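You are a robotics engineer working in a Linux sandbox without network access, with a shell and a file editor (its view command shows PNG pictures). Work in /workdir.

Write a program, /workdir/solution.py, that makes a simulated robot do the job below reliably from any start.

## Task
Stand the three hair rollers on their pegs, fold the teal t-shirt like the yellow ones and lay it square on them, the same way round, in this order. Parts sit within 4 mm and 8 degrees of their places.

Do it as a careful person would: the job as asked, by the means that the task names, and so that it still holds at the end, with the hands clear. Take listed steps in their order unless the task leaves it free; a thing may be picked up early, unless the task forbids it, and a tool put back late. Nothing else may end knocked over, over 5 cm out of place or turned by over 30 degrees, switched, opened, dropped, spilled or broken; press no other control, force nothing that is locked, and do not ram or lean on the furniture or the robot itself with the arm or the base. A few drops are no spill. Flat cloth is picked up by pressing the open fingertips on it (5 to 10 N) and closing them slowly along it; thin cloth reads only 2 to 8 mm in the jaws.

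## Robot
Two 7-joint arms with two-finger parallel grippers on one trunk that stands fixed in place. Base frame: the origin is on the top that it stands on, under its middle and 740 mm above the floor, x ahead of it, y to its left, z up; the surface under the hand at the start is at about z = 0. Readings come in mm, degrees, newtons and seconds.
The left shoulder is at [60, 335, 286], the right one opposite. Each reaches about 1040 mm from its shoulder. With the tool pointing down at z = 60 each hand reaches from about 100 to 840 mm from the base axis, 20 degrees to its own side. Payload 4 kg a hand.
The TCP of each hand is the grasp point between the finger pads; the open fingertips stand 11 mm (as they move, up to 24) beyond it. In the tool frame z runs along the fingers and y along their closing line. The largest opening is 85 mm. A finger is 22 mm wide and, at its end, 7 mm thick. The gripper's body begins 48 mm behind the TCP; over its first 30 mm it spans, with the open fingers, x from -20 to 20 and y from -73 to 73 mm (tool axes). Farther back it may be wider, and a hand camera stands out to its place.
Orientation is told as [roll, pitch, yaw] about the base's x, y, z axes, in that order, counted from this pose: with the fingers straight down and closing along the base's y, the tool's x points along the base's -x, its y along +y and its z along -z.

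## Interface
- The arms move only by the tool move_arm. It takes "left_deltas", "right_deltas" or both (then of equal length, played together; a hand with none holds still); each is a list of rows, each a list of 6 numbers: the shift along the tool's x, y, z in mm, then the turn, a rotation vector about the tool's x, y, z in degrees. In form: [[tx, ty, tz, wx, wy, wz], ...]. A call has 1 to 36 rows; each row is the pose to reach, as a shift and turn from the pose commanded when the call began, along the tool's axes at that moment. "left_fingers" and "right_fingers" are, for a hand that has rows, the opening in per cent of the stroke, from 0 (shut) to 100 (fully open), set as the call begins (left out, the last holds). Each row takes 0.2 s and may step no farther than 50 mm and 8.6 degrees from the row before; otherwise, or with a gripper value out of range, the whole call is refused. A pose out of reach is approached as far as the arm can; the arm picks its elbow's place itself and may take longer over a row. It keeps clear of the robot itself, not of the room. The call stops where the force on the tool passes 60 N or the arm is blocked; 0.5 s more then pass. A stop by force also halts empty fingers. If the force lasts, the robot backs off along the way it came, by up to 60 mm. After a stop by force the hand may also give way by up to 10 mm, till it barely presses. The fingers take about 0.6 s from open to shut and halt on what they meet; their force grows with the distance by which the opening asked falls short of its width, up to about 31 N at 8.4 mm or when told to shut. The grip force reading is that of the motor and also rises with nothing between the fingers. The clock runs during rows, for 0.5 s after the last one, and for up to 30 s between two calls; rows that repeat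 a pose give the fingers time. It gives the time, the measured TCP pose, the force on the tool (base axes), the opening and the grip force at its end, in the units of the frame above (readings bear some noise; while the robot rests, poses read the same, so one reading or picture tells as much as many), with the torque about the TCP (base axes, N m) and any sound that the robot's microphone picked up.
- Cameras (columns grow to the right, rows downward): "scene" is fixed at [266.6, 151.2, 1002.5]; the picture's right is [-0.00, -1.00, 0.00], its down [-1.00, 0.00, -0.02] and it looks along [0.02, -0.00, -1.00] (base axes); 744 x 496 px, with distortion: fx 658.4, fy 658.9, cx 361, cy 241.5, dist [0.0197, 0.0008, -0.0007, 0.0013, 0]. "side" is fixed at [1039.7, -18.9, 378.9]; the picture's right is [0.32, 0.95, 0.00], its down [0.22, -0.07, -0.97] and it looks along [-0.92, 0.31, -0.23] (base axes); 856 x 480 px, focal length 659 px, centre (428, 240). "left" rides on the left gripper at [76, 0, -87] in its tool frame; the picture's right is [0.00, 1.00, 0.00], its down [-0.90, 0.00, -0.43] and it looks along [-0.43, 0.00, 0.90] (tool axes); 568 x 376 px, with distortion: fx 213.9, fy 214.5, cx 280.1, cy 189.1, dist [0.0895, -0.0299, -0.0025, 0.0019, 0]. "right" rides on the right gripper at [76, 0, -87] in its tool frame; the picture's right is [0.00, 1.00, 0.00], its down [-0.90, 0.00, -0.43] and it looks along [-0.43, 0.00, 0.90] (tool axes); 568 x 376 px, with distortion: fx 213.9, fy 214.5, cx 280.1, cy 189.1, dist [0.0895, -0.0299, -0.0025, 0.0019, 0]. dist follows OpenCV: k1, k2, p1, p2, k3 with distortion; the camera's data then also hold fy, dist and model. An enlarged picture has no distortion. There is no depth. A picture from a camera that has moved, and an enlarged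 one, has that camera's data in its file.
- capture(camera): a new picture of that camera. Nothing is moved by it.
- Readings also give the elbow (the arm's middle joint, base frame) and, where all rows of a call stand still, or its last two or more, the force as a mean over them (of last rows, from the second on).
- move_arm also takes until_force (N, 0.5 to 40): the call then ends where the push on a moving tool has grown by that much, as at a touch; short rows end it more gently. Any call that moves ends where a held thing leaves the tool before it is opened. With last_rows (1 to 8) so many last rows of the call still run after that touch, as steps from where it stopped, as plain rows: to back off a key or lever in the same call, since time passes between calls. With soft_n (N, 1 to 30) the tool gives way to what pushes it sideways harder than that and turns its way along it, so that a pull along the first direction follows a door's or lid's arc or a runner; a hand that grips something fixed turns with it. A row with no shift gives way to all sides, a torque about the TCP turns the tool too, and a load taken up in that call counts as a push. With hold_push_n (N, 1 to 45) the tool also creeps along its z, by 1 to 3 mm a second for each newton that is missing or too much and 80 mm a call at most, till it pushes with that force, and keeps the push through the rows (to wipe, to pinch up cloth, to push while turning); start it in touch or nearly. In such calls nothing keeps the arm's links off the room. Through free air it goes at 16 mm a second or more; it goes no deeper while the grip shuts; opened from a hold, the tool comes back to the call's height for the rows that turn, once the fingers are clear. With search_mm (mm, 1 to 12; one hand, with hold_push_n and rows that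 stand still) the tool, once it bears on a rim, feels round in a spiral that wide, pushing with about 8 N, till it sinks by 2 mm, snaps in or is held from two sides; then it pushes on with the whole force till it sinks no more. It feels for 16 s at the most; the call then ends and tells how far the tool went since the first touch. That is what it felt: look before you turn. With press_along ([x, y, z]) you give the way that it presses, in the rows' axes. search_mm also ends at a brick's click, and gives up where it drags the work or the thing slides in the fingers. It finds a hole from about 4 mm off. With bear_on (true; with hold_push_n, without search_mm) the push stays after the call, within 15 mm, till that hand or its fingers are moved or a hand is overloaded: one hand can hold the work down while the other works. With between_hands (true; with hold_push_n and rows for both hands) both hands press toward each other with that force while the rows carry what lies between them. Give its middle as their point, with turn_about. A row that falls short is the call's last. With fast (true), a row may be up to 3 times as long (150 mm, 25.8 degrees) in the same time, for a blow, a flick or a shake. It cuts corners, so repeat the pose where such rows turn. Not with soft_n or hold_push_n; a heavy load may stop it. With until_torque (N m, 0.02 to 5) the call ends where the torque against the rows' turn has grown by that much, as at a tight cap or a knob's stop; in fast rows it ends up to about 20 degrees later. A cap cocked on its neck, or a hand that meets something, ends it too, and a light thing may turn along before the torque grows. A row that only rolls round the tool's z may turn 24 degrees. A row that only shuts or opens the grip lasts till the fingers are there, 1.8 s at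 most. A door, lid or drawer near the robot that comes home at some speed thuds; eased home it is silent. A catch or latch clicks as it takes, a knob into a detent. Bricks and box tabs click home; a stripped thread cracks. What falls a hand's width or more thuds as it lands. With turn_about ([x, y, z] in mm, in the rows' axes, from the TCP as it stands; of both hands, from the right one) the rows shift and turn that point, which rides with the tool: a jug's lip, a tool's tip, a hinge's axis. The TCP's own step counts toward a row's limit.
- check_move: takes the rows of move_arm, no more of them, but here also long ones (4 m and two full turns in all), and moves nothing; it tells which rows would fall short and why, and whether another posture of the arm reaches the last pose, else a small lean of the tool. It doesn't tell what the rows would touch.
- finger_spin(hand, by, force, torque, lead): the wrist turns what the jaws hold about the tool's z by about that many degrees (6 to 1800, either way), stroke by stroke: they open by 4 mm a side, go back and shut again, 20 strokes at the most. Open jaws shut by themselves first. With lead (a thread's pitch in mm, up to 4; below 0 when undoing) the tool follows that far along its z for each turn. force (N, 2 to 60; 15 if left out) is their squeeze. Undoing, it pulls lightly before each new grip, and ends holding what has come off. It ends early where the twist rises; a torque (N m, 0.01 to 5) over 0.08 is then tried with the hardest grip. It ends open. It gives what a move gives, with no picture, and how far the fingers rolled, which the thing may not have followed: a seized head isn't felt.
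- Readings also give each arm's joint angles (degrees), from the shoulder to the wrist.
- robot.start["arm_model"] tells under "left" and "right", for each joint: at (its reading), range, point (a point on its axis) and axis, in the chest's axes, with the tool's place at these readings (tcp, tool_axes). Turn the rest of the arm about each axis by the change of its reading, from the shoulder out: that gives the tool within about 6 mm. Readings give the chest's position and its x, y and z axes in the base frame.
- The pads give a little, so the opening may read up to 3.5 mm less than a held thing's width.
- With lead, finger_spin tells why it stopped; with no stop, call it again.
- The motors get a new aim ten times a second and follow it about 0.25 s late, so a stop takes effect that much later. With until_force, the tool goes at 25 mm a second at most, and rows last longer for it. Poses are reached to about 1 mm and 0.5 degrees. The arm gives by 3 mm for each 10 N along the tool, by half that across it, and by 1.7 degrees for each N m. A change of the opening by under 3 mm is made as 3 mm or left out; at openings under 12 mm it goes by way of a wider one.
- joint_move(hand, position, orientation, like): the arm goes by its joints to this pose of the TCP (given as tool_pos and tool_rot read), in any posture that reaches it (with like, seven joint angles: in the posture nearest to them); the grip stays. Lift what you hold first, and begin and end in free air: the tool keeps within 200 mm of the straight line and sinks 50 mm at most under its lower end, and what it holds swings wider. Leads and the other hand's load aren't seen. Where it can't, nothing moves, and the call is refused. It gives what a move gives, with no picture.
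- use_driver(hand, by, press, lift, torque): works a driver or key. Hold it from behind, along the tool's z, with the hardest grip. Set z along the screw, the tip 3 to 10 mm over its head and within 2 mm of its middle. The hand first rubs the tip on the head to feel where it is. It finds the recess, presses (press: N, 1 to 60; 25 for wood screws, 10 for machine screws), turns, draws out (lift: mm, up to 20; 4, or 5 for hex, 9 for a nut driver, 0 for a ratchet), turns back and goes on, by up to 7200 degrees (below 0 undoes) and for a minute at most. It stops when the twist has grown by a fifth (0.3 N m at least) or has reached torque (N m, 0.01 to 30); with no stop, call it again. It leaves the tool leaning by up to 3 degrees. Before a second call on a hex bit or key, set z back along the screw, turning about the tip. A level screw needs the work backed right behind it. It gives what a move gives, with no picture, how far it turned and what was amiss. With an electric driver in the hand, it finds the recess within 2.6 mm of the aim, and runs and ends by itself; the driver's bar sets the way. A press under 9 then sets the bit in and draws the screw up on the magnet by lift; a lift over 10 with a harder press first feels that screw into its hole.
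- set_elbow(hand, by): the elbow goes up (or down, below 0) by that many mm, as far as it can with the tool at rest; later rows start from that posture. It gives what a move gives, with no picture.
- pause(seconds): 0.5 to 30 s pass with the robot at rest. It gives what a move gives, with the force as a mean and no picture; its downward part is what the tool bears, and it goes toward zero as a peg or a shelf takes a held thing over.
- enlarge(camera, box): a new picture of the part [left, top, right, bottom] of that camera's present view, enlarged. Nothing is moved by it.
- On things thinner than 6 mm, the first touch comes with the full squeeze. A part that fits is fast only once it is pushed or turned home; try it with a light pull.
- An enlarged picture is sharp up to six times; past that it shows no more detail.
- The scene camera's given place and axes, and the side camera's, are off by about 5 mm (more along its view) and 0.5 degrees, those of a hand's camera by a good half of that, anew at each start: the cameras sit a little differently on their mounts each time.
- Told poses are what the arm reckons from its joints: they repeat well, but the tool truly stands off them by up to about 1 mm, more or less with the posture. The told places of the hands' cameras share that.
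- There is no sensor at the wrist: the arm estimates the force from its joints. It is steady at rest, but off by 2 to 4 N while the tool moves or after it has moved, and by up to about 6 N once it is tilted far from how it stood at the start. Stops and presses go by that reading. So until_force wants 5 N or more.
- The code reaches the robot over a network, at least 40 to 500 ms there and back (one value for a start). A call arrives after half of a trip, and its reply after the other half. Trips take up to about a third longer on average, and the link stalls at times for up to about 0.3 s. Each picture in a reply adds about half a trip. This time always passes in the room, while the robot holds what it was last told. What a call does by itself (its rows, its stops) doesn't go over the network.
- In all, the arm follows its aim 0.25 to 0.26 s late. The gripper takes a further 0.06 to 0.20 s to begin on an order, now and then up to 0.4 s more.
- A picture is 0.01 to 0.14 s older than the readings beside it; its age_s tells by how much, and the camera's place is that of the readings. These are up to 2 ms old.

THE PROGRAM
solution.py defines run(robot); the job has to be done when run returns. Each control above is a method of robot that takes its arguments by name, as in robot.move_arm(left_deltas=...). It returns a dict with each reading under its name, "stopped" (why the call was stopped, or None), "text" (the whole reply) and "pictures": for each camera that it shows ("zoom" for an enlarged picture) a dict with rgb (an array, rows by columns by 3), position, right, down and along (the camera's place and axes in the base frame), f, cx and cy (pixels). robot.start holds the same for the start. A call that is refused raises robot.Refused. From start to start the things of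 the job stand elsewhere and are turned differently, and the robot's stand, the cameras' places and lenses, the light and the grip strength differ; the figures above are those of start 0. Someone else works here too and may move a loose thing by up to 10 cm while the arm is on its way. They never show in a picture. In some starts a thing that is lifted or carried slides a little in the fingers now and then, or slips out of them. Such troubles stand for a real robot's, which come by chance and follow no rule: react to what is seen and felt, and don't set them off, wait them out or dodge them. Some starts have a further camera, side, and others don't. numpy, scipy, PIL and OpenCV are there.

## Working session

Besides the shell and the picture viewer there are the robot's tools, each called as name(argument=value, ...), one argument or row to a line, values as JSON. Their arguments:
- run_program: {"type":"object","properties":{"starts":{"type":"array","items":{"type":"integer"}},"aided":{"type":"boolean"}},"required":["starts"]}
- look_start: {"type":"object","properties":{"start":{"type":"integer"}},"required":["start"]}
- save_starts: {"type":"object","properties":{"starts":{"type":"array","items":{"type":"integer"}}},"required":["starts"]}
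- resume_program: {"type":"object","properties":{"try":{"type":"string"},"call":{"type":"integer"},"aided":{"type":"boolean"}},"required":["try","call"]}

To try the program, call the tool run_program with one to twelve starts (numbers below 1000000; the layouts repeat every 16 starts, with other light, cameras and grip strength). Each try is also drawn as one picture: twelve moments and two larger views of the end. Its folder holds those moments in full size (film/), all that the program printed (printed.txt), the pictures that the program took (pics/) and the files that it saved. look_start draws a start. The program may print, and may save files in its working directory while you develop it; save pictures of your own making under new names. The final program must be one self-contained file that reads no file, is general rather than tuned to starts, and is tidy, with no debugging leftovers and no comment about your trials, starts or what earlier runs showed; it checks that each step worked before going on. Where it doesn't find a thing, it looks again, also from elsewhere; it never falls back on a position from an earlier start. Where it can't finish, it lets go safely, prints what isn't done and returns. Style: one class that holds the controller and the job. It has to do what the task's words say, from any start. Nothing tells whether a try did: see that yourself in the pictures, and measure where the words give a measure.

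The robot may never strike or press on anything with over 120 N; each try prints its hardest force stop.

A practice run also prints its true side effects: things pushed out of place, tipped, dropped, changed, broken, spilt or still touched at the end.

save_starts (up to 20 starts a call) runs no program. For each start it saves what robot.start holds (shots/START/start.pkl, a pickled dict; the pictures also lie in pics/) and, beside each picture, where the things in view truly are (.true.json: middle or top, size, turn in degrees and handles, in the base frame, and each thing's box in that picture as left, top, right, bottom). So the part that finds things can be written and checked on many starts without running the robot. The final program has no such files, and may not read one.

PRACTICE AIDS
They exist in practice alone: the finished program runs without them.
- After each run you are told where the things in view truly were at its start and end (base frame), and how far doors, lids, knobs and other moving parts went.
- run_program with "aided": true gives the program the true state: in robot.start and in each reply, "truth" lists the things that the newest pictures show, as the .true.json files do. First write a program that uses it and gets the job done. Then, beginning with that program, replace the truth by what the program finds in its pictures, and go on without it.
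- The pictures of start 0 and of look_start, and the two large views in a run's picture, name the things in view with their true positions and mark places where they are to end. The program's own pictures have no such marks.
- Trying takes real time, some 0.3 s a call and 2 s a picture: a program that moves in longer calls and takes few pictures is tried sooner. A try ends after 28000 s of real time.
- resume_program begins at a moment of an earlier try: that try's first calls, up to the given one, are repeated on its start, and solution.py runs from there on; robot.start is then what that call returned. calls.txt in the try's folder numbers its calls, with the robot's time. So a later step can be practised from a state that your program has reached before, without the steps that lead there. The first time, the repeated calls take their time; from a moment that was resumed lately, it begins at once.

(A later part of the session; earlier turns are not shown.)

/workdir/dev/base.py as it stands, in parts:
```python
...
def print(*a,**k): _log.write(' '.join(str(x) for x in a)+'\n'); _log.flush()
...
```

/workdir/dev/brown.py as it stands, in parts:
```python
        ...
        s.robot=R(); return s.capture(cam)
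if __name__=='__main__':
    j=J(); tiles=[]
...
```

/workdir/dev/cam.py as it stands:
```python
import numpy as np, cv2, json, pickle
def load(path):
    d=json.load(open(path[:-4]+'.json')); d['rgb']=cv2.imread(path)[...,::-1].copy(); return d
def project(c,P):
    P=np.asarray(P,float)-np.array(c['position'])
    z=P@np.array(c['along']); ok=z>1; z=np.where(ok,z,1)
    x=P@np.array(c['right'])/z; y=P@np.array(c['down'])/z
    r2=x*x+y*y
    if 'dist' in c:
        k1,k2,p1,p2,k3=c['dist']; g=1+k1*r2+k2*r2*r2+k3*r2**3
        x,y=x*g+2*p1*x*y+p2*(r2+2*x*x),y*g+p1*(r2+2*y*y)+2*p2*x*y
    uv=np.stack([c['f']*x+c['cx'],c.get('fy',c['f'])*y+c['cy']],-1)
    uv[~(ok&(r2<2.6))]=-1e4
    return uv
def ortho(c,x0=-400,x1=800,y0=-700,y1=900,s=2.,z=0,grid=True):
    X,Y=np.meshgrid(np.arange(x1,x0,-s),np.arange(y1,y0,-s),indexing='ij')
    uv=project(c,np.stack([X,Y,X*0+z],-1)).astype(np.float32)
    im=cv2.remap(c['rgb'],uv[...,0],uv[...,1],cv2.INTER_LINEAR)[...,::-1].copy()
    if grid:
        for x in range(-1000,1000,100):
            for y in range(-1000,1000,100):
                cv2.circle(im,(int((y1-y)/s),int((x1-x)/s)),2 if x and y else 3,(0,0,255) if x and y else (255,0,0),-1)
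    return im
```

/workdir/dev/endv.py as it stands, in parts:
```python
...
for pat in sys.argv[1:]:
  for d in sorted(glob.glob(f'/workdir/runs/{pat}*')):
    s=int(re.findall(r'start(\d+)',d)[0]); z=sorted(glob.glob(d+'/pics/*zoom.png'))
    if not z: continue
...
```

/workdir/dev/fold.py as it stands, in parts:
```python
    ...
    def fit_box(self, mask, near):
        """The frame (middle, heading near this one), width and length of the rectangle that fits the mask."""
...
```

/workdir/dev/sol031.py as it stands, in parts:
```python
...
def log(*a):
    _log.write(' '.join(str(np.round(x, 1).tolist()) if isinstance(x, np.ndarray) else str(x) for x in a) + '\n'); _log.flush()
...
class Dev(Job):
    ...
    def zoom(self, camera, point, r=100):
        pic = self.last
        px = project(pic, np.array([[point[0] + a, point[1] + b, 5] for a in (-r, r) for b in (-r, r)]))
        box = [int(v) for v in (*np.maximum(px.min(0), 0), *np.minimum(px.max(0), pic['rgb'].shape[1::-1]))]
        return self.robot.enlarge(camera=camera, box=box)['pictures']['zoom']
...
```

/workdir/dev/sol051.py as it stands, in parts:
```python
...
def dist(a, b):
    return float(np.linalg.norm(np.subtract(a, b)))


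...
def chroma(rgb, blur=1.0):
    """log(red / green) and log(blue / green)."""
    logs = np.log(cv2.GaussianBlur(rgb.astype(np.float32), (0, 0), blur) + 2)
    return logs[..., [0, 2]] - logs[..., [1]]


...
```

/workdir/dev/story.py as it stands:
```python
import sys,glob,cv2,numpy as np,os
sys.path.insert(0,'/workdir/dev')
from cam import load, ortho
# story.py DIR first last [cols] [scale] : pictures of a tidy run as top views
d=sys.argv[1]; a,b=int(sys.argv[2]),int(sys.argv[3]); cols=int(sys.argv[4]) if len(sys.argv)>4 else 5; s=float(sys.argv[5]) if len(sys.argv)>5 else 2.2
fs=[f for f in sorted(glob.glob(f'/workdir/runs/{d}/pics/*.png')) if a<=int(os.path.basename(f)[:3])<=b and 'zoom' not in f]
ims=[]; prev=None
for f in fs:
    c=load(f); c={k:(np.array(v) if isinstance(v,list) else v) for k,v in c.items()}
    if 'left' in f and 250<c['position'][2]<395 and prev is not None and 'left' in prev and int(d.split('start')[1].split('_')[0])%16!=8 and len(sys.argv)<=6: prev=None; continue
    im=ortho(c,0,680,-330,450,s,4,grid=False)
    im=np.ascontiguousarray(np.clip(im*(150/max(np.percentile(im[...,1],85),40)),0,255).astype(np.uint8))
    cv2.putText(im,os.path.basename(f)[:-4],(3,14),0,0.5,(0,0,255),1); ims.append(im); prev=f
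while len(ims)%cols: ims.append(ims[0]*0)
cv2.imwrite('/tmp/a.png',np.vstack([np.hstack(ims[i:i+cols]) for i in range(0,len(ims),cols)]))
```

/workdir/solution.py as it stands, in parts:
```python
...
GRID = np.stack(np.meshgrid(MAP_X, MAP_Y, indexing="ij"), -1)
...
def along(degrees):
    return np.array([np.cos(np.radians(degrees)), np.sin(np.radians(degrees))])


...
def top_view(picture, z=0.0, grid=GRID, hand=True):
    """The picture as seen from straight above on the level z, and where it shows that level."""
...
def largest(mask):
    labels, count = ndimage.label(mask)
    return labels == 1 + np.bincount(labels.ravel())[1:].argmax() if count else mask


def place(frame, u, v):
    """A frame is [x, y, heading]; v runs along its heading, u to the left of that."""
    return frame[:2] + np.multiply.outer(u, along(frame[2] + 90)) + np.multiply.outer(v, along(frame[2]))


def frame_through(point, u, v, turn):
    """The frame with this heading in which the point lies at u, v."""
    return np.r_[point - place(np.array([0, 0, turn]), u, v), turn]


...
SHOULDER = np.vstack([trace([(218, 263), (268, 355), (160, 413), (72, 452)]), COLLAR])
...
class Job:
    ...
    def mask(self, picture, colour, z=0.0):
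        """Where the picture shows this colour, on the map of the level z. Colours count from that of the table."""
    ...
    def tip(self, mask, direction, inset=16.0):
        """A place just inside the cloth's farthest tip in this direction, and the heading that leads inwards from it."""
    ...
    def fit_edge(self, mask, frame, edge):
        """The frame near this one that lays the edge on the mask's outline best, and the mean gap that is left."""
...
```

View /tmp/a.png

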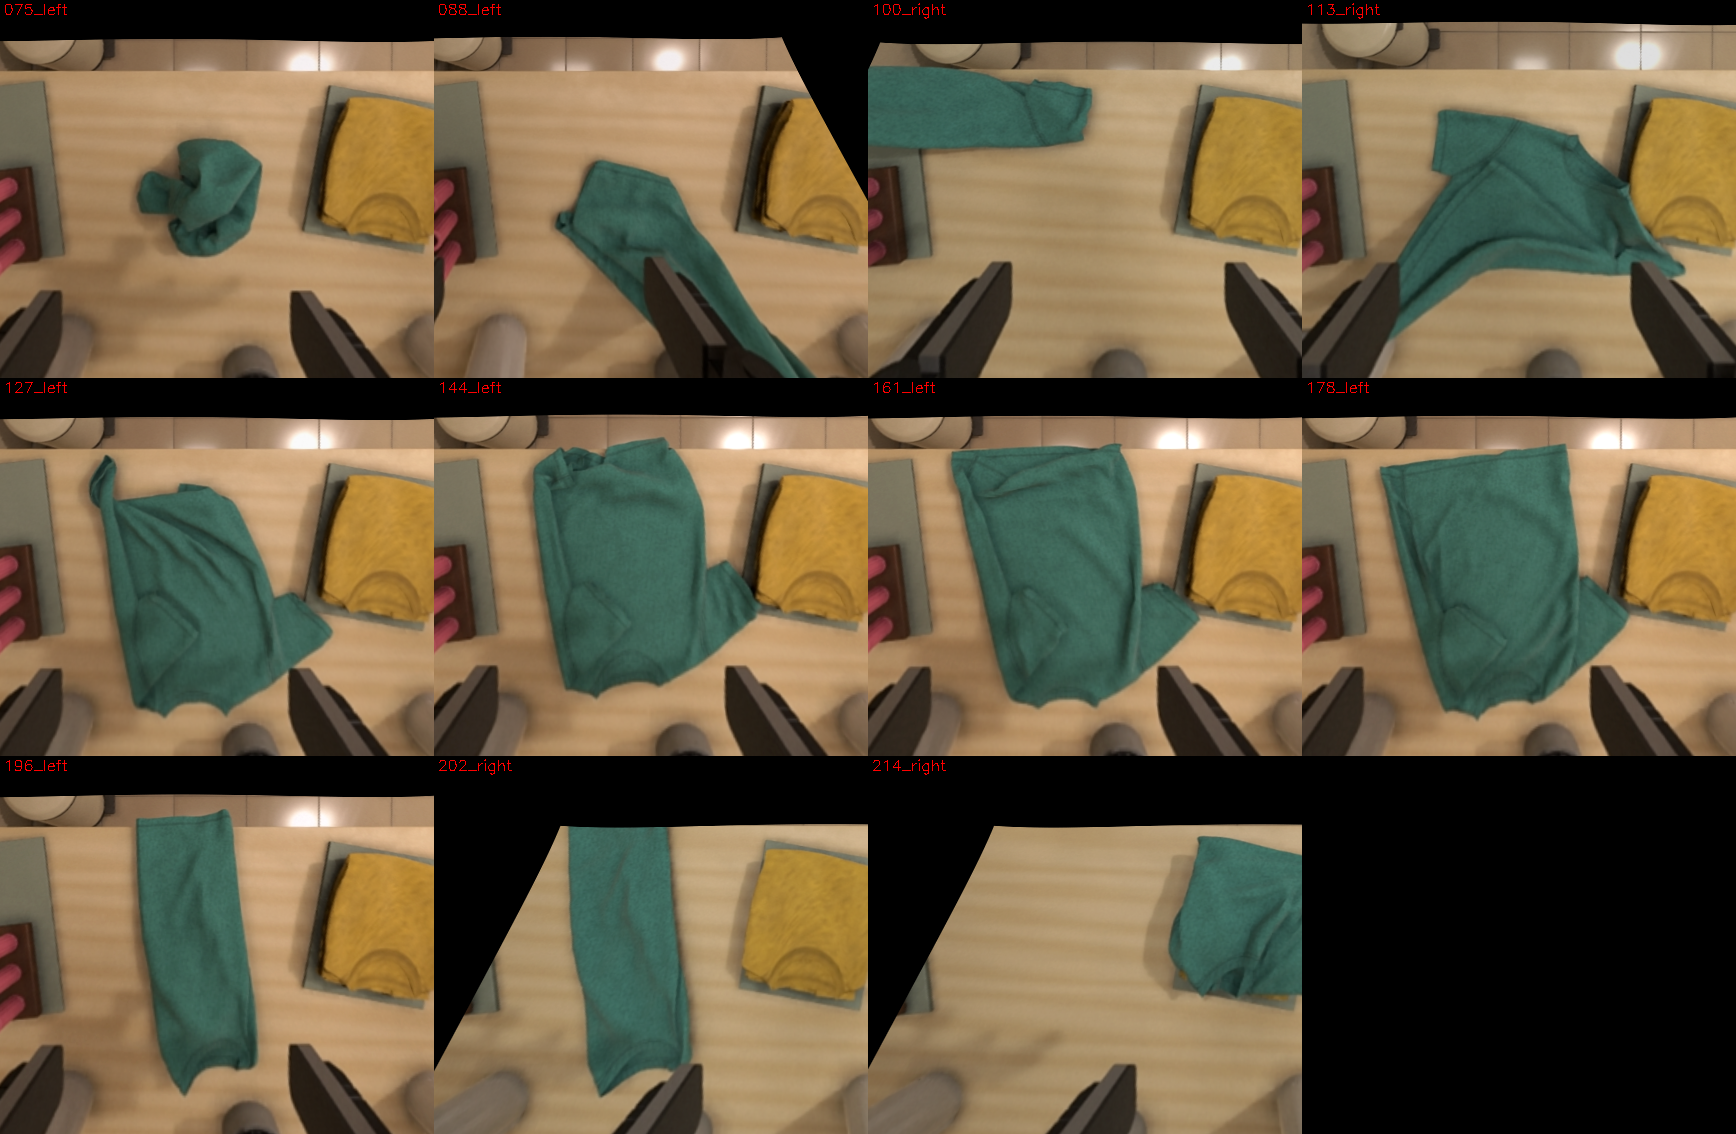

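```bash
cd /workdir; python3 dev/story.py 051_start225 70 460 7 2.8; ls runs/051_start225/pics | grep png | tr '\n' ' '
```

```text
000_left.png 000_right.png 000_scene.png 000_side.png 001_scene.png 005_left.png 007_left.png 011_left.png 015_left.png 023_left.png 031_left.png 033_left.png 041_left.png 051_left.png 054_left.png 062_left.png 070_left.png 071_scene.png 073_right.png 076_right.png 077_zoom.png 080_left.png 083_left.png 093_left.png 104_right.png 118_left.png 129_right.png 140_right.png 154_left.png 157_left.png 158_zoom.png 171_left.png 173_left.png 174_zoom.png 189_left.png 191_left.png 192_zoom.png 206_left.png 208_left.png 209_zoom.png 222_left.png 224_left.png 225_zoom.png 239_left.png 241_left.png 243_zoom.png 245_right.png 257_right.png 258_zoom.png 261_left.png 263_left.png 272_left.png 282_right.png 294_left.png 304_right.png 315_left.png 325_right.png 337_left.png 347_right.png 357_right.png 366_right.png 376_right.png 385_right.png 396_right.png 404_left.png 415_right.png 427_left.png 429_left.png 430_zoom.png 444_left.png 446_left.png 447_zoom.png 449_right.png 
```

View /tmp/a.png

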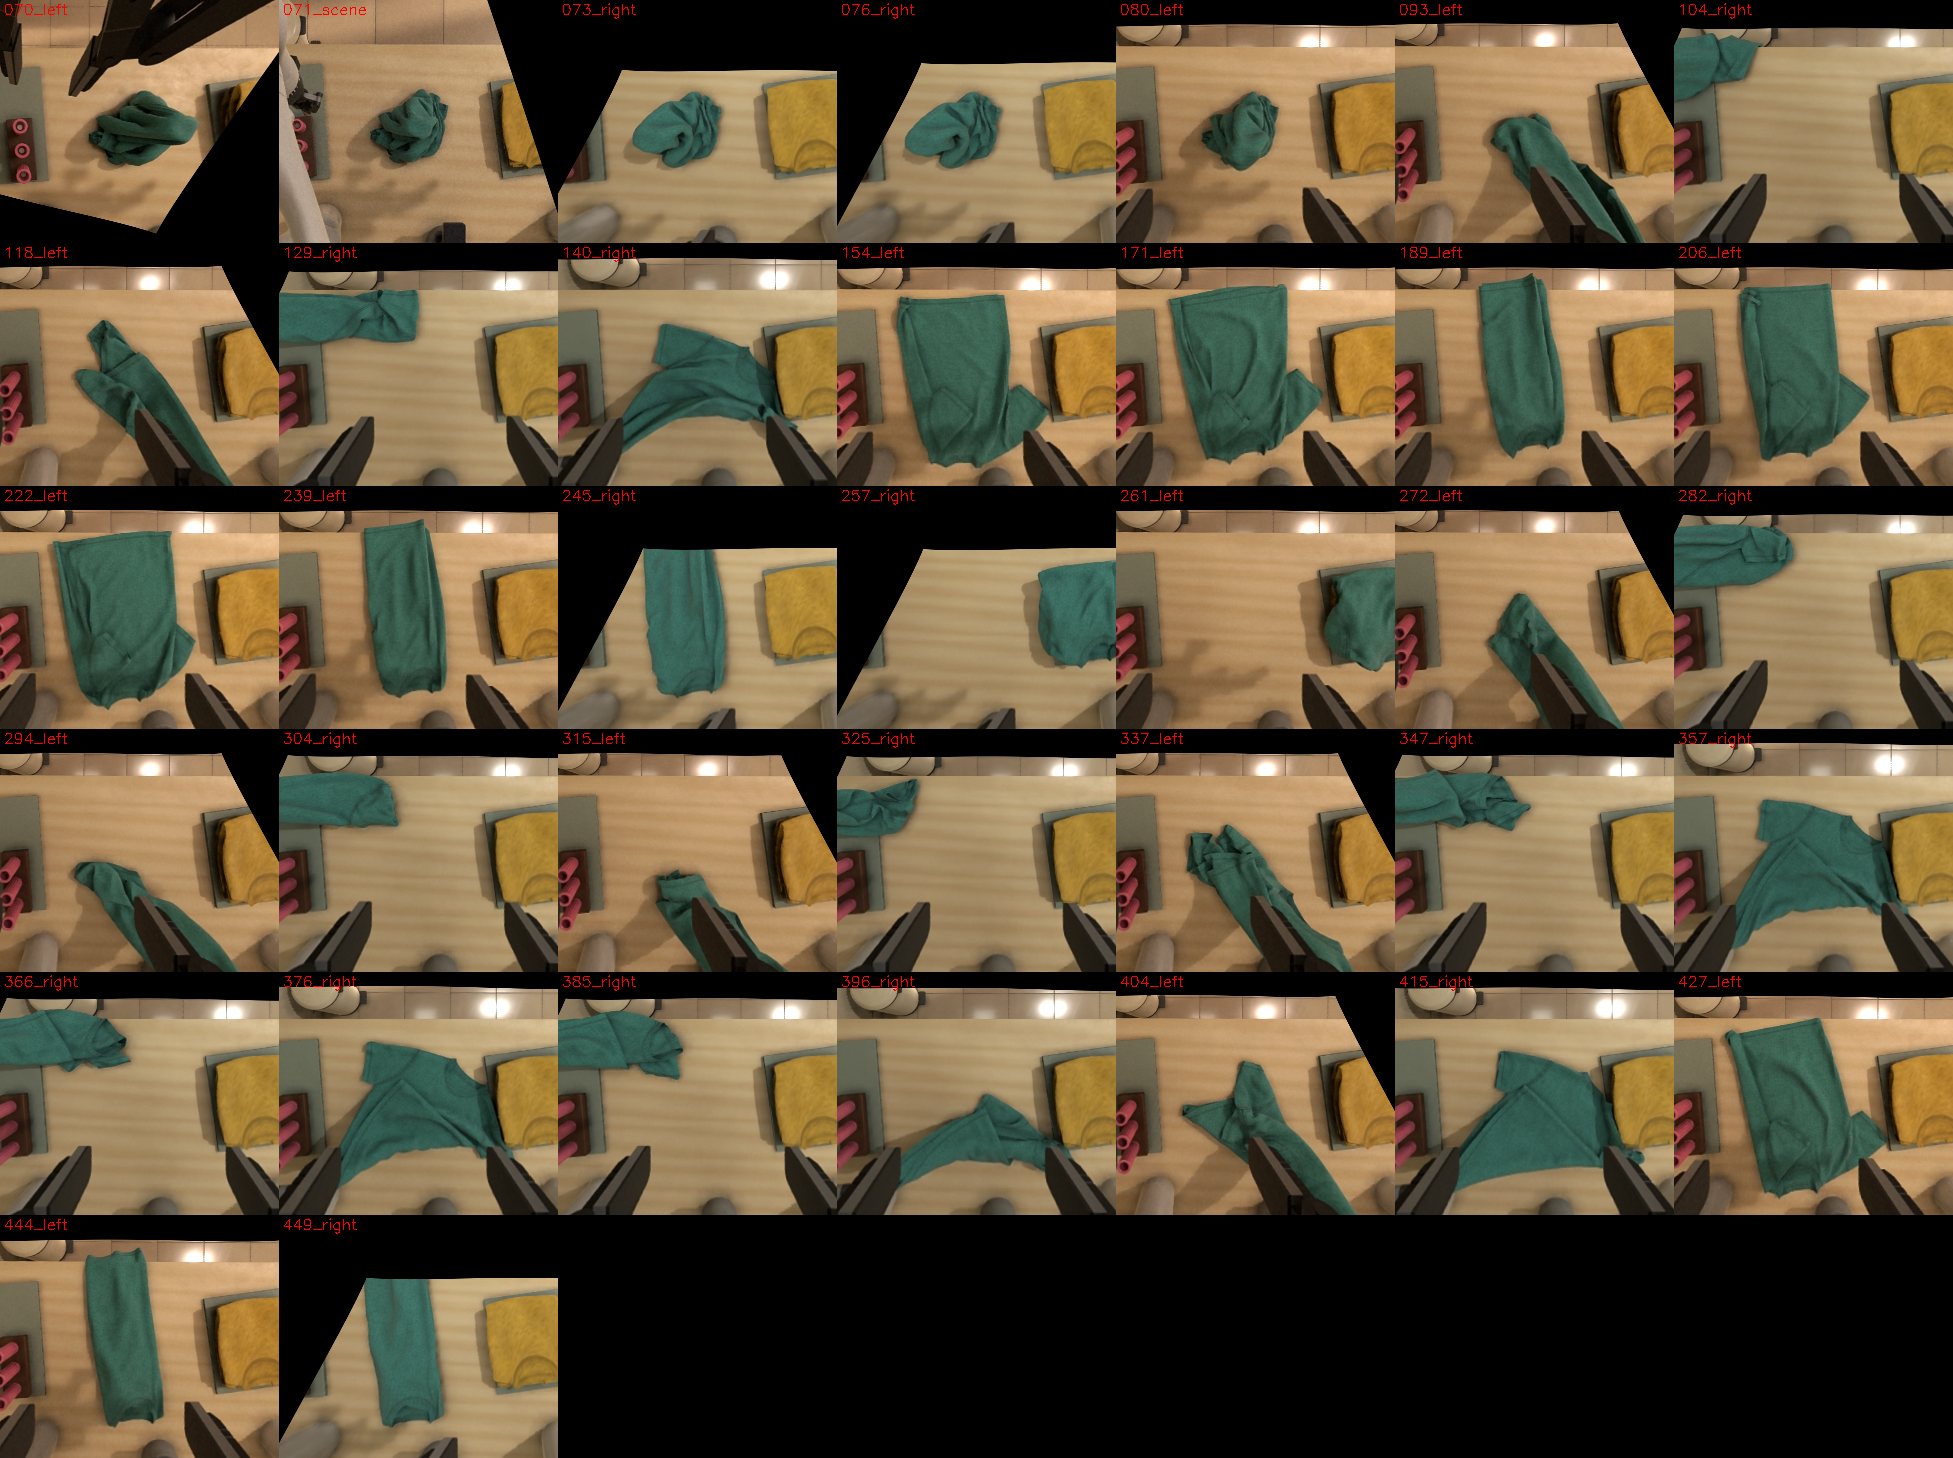

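```bash
cd /workdir; python3 dev/story.py 051_start226 70 470 7 2.8; tail -n 14 runs/051_start225/calls.txt
```

```text
393 977.5 s move_arm
394 978.0 s capture
395 978.7 s enlarge
396 982.9 s move_arm
397 983.3 s capture
398 987.8 s move_arm
399 989.2 s move_arm
400 991.2 s move_arm
401 994.0 s move_arm
402 995.9 s move_arm
403 997.5 s move_arm
404 1002.5 s joint_move
405 1004.2 s move_arm
406 1011.4 s joint_move
```

View /tmp/a.png

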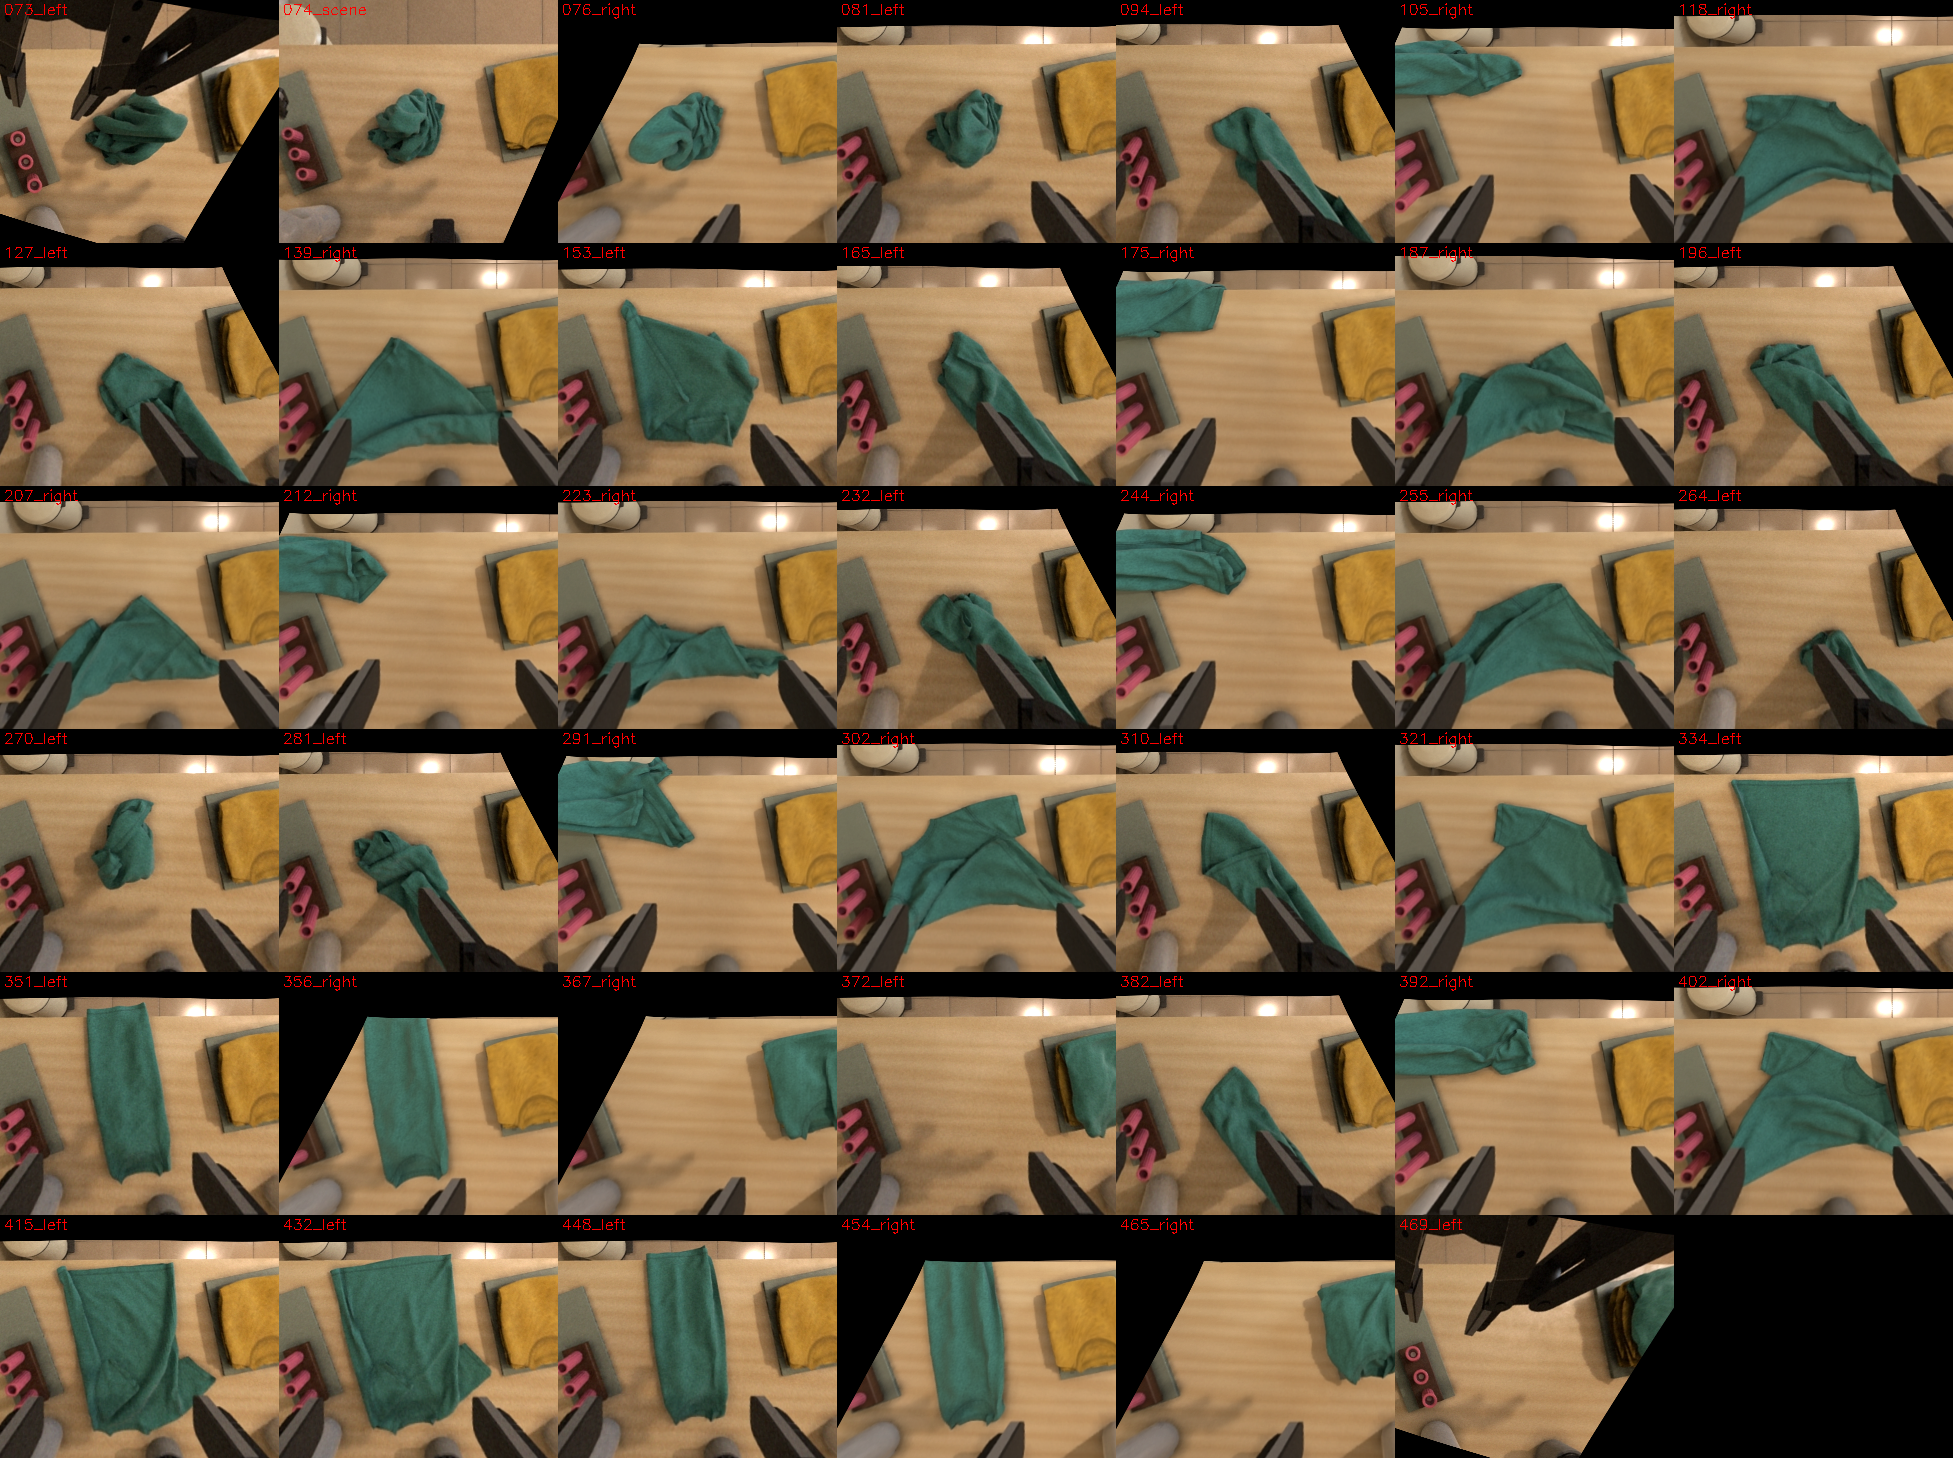

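```bash
cd /workdir; cat > dev/replay.py <<'E'
import sys,glob,cv2,numpy as np,os,pickle,importlib.util,re,json
sys.path.insert(0,'/workdir/dev')
from cam import load
def module(p='/workdir/solution.py'):
    sp=importlib.util.spec_from_file_location('m',p); m=importlib.util.module_from_spec(sp); sp.loader.exec_module(m); return m
ST=pickle.load(open('/workdir/shots/0/start.pkl','rb'))
def pic(f):
    c=load(f); return {k:(np.array(v) if isinstance(v,list) else v) for k,v in c.items()}
def pile_of(s):
    best=None
    for f in glob.glob(f'/workdir/shots/{s%16}/pics/*.true.json'):
        for x in json.load(open(f))['things']:
            if 'yellow' in x['name'] and x['centre'][2]>35: best=x
    return np.array([*best['centre'][:2],best['yaw']%180-90]) if best else np.array([183,538,197.])
class R:
    start=ST
    def __init__(s): s.next=None
    def capture(s,camera): return {'pictures':{camera:pic(s.next)}}
class Run:
    def __init__(s,d,m):
        s.d=d; s.m=m; s.r=R(); s.j=m.Job(s.r); s.start=int(re.findall(r'start(\d+)',d)[0])
        s.files=sorted(glob.glob(d+'/pics/*.png'))
        for cam in ('left','right','scene'):
            fs=[f for f in s.files if cam in f and '000_' not in f]
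            if fs: s.get(fs[0])
        s.j.pile=pile_of(s.start)
        if s.start%16==8: s.j.bench, s.j.shift = np.array([400.0, -95.0, 90.0]), np.array([110.0, 90.0, 0.0])
        else: s.j.bench, s.j.shift = np.array([75.0, 75.0, 7.0]), np.zeros(3)
        s.j.is_clear=lambda p: np.ones(np.shape(p)[:-1],bool)
    def get(s,f):
        s.r.next=f; return s.j.capture(os.path.basename(f)[4:-4])
    def survey(s,f1,f2):
        m=s.m; teal,best=np.zeros(m.GRID.shape[:2],bool),np.full(m.GRID.shape[:2],np.inf); rgb=np.zeros(m.GRID.shape[:2]+(3,),np.uint8)
        for f in (f1,f2):
            p=s.get(f); slant=np.linalg.norm(m.GRID-p['position'][:2],axis=-1)/p['position'][2]
            v,seen=m.top_view(p,4.0); better=seen&(slant<best)
            teal[better],best[better],rgb[better]=s.j.mask(p,'teal',4.0)[better],slant[better],v[better]
        s.rgb=rgb; s.j.last_look=p
        return m.ndimage.binary_fill_holes(m.largest(m.ndimage.binary_closing(teal,iterations=3)))
    def surveys(s):
        "(first,second,zoom) triples"
        out=[]
        for a,b,c in zip(s.files,s.files[1:],s.files[2:]):
            if 'left' in a and 'left' in b and 'zoom' in c and int(os.path.basename(b)[:3])-int(os.path.basename(a)[:3])<=3:
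                za,zb=(json.load(open(f[:-4]+'.json'))['position'][2] for f in (a,b))
                if za>zb+60: out.append((a,b,c))
        return out
E
cat > /tmp/t.py <<'E'
import sys; sys.path.insert(0,'/workdir/dev')
from replay import *
m=module(); r=Run('/workdir/runs/051_start226',m); j=r.j
for n in (118,139,187,207,302,321,402):
    p=r.get(f'{r.d}/pics/{n:03d}_right.png'); mask=m.ndimage.binary_fill_holes(m.largest(j.mask(p,'teal',4.0)))
    end,_=j.tip(mask,m.along(0),0)
    fr,gap=j.fit_edge(mask,m.frame_through(end,268,355,-42),m.SHOULDER[:-4]); _,mg=j.fit_edge(mask,m.frame_through(end,-268,355,42),m.SHOULDER[:-4]*[-1,1])
    print(n,end.round(),fr.round(),round(gap,1),round(mg,1),m.place(fr,114,400).round())
ims=[cv2.resize(cv2.imread(f),(640,640)) for f in ('/workdir/runs/051_start226/pics/368_zoom.png','/workdir/runs/051_start225/pics/258_zoom.png')]
cv2.imwrite('/tmp/b.png',np.hstack(ims))
E
python3 /tmp/t.py
```

```text
118 [411. 113.] [ -7. 227. -51.] 6.9 8.4 [333. -12.]
139 [412. 128.] [ 22. 323. -63.] 3.6 11.9 [306.  18.]
187 [395. -23.] [-46.  73. -45.] 11.9 6.7 [ 318. -129.]
207 [369.  54.] [-10. 278. -66.] 7.0 7.0 [257. -41.]
302 [493. -41.] [  17. -118.  -30.] 11.8 2.6 [ 420. -219.]
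321 [469. 148.] [ 41. 213. -45.] 3.0 11.0 [404.  11.]
402 [509. 171.] [ 76. 240. -45.] 1.7 11.7 [440.  38.]
```

View /tmp/b.png

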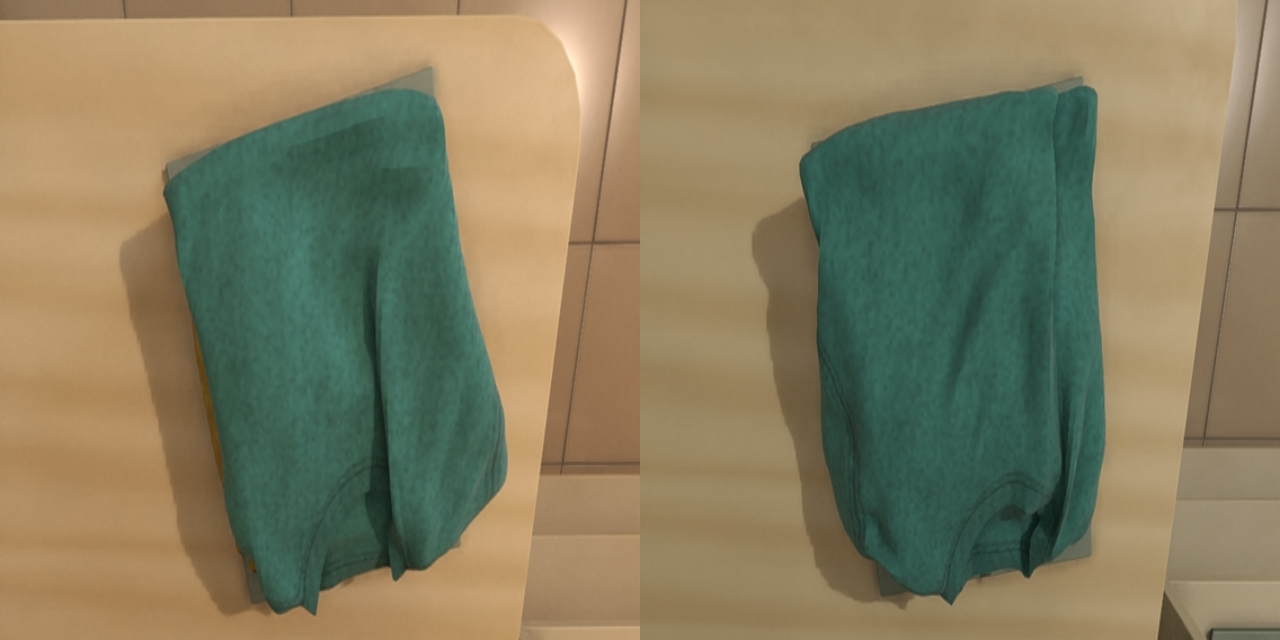

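```bash
cd /workdir; cat > dev/packets.py <<'E'
import sys; sys.path.insert(0,'/workdir/dev')
from replay import *
from scipy import ndimage
m=module()
def packets(pats):
    out=[]
    for pat in pats:
        for d in sorted(glob.glob(f'/workdir/runs/{pat}*')):
            s=int(re.findall(r'start(\d+)',d)[0]); fr=pile_of(s)
            for z in sorted(glob.glob(d+'/pics/*zoom.png')):
                p=pic(z)
                if m.dist(p['position'][:2],fr[:2])>150: continue
                st=np.arange(-150,151,1.0)
                rgb,seen=m.top_view(p,66,m.place(fr,*np.meshgrid(st,st)),hand=False)
                c=m.chroma(rgb); k=ndimage.binary_fill_holes(m.largest((c[...,0]<-0.2)&seen))
                if k.sum()<20000 or not k[150,150]: continue
                out.append((d.split('/')[-1].replace('start','')+'/'+os.path.basename(z)[:3],p,fr,rgb,k))
    return out
def crease(rgb,k,sig=2.0):
    level=np.log(rgb[...,1]+np.float32(5))
    g=ndimage.gaussian_gradient_magnitude(level,sig)*100
    st=np.arange(-150,151,1.0); U,V=np.meshgrid(st,st)
    v0=np.percentile(V[k],0.3); u0=np.median(U[k])
    inner=ndimage.binary_erosion(k,iterations=12)&(V>v0+82)
    return g,inner
if __name__=='__main__':
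    P=packets(sys.argv[1:]); rows=[]
    for name,p,fr,rgb,k in P:
        g,inner=crease(rgb,k)
        rows.append((np.percentile(g[inner],98.5),name,rgb,g,inner,np.median(g[inner])))
    rows.sort(key=lambda r:r[0]); ims=[]
    for sc,name,rgb,g,inner,med in rows:
        im=rgb[::-1,::-1,::-1].astype(np.float32); im=np.ascontiguousarray(np.clip(im*135/np.percentile(rgb[...,1][inner],80),0,255).astype(np.uint8))
        im=cv2.resize(im,(240,240),interpolation=cv2.INTER_AREA)
        cv2.putText(im,f'{name} {sc:.1f} {med:.1f}',(3,12),0,0.42,(255,0,0),1); ims.append(im)
    n=8
    while len(ims)%n: ims.append(ims[0]*0)
    cv2.imwrite('/tmp/b.png',np.vstack([np.hstack(ims[i:i+n]) for i in range(0,len(ims),n)])); print(len(rows))
E
python3 dev/packets.py 028 029 03 04 051
```

```text
42
```

View /tmp/b.png

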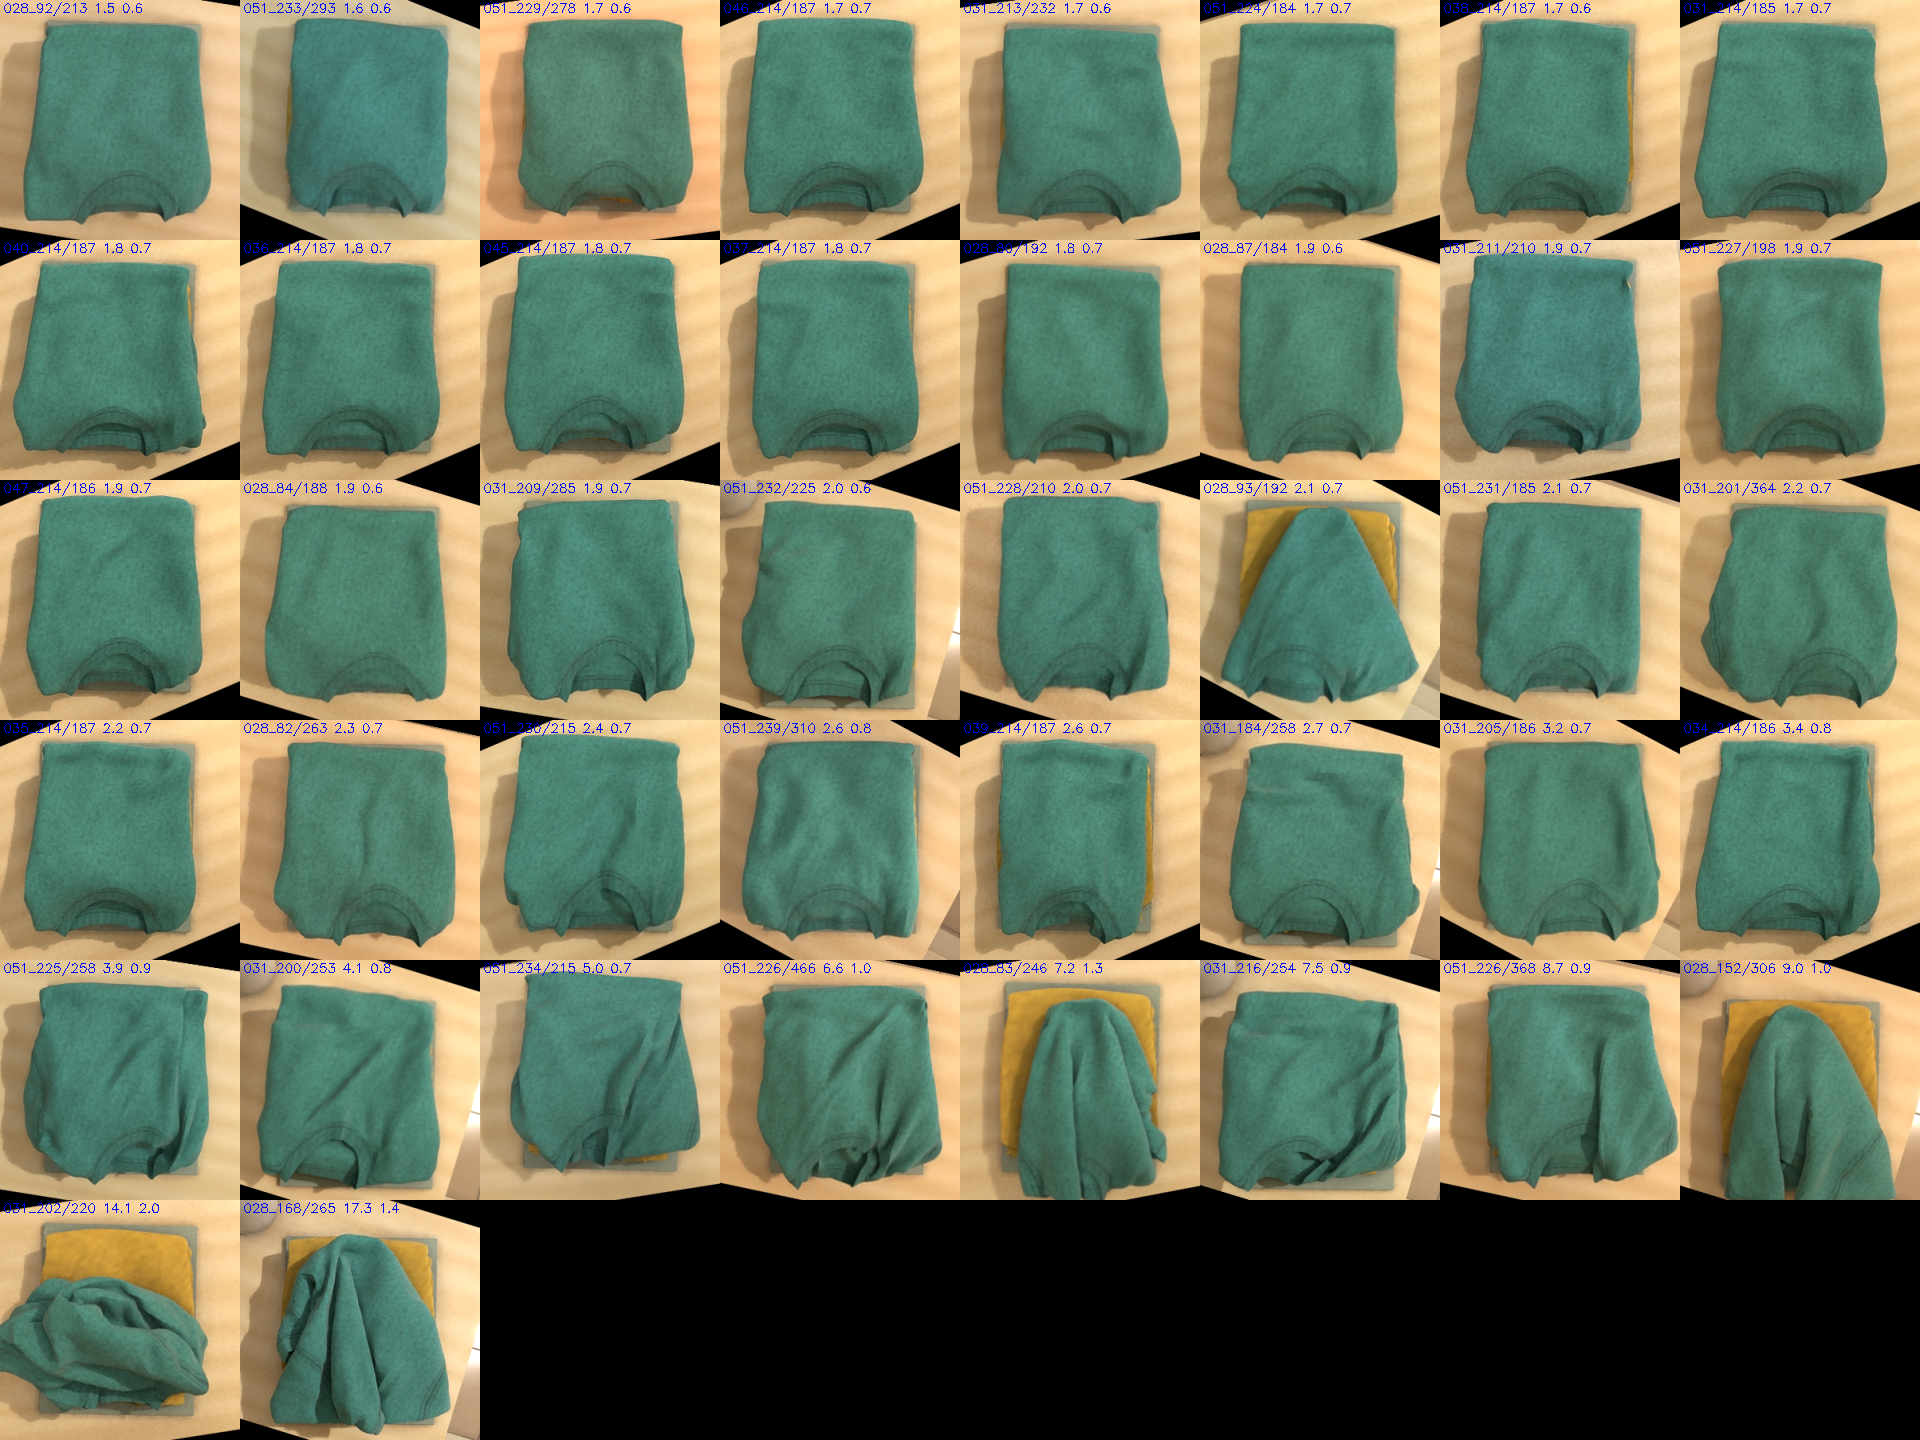

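```bash
cd /workdir; cat > dev/chain.py <<'E'
import sys; sys.path.insert(0,'/workdir/dev')
from replay import *
from scipy import ndimage
from packets import packets, crease, m
def view(r,f1,f2,fr,us,vs):
    out=np.zeros((len(vs),len(us),3),np.uint8); best=np.full(out.shape[:2],np.inf); g=m.place(fr,*np.meshgrid(us,vs))
    for f in (f1,f2):
        p=r.get(f); v,seen=m.top_view(p,4.0,g); sl=np.linalg.norm(g-p['position'][:2],axis=-1)/p['position'][2]; b=seen&(sl<best); out[b]=v[b]; best[b]=sl[b]
    return out
def norm(im,k=None):
    im=im[...,::-1].astype(np.float32); c=m.chroma(im[...,::-1])[...,0]<-0.2
    return np.ascontiguousarray(np.clip(im*135/np.percentile(im[...,1][c],80),0,255).astype(np.uint8))
data=[]
for pat in sys.argv[1:]:
  for d in sorted(glob.glob(f'/workdir/runs/{pat}*')):
    r=Run(d,m); j=r.j; S=r.surveys(); P={int(n.split('/')[1]):(rgb,k) for n,p,fr,rgb,k in packets([d.split('/')[-1]])}
    prev=None
    for i,(a,b,z) in enumerate(S):
        mask=r.survey(a,b); area=mask.sum()*4; n=int(os.path.basename(z)[:3])
        fr,w,l=j.fit_box(mask,j.bench[2])
        if w<235 and prev:
            nxt=int(os.path.basename(S[i+1][2])[:3]) if i+1<len(S) else 9999
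            pk=[P[q] for q in P if n<q<min(nxt,n+22)]
            data.append(dict(name=d.split('/')[-1].replace('start','')+f'/{n}',run=d,lay=prev,strip=(a,b,z),packet=pk[0] if pk else None))
        prev=(a,b,z) if w>=235 else None
pickle.dump(data,open('/tmp/chain.pkl','wb')); print(len(data))
ims=[]
for x in data:
    r=Run(x['run'],m); j=r.j
    A=view(r,*x['lay'][:2],j.bench,np.arange(170,-260,-2.),np.arange(520,-20,-2.)); B=view(r,*x['strip'][:2],j.bench,np.arange(170,-130,-2.),np.arange(520,-20,-2.))
    C=np.zeros((270,120,3),np.uint8); sc=0
    if x['packet']:
        g,inner=crease(*x['packet']); sc=np.percentile(g[inner],98.5); C[60:180]=cv2.resize(norm(x['packet'][0][::-1,::-1]),(120,120),interpolation=cv2.INTER_AREA)
    im=np.hstack([norm(A),norm(B),C]); cv2.putText(im,f"{x['name']} {sc:.1f}",(3,12),0,0.45,(255,0,0),1); ims.append((sc or 20,im))
ims=[i for _,i in sorted(ims,key=lambda t:t[0])]; n=4
while len(ims)%n: ims.append(ims[0]*0)
cv2.imwrite('/tmp/b.png',np.vstack([np.hstack(ims[i:i+n]) for i in range(0,len(ims),n)]))
E
python3 dev/chain.py 031 051; python3 -c "
import cv2; im=cv2.imread('/tmp/b.png'); print(im.shape); h=im.shape[0]//270; k=(h+1)//2*270; cv2.imwrite('/tmp/a.png',im[:k]); cv2.imwrite('/tmp/c.png',im[k:])"
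```

```text
15
(1080, 1940, 3)
```

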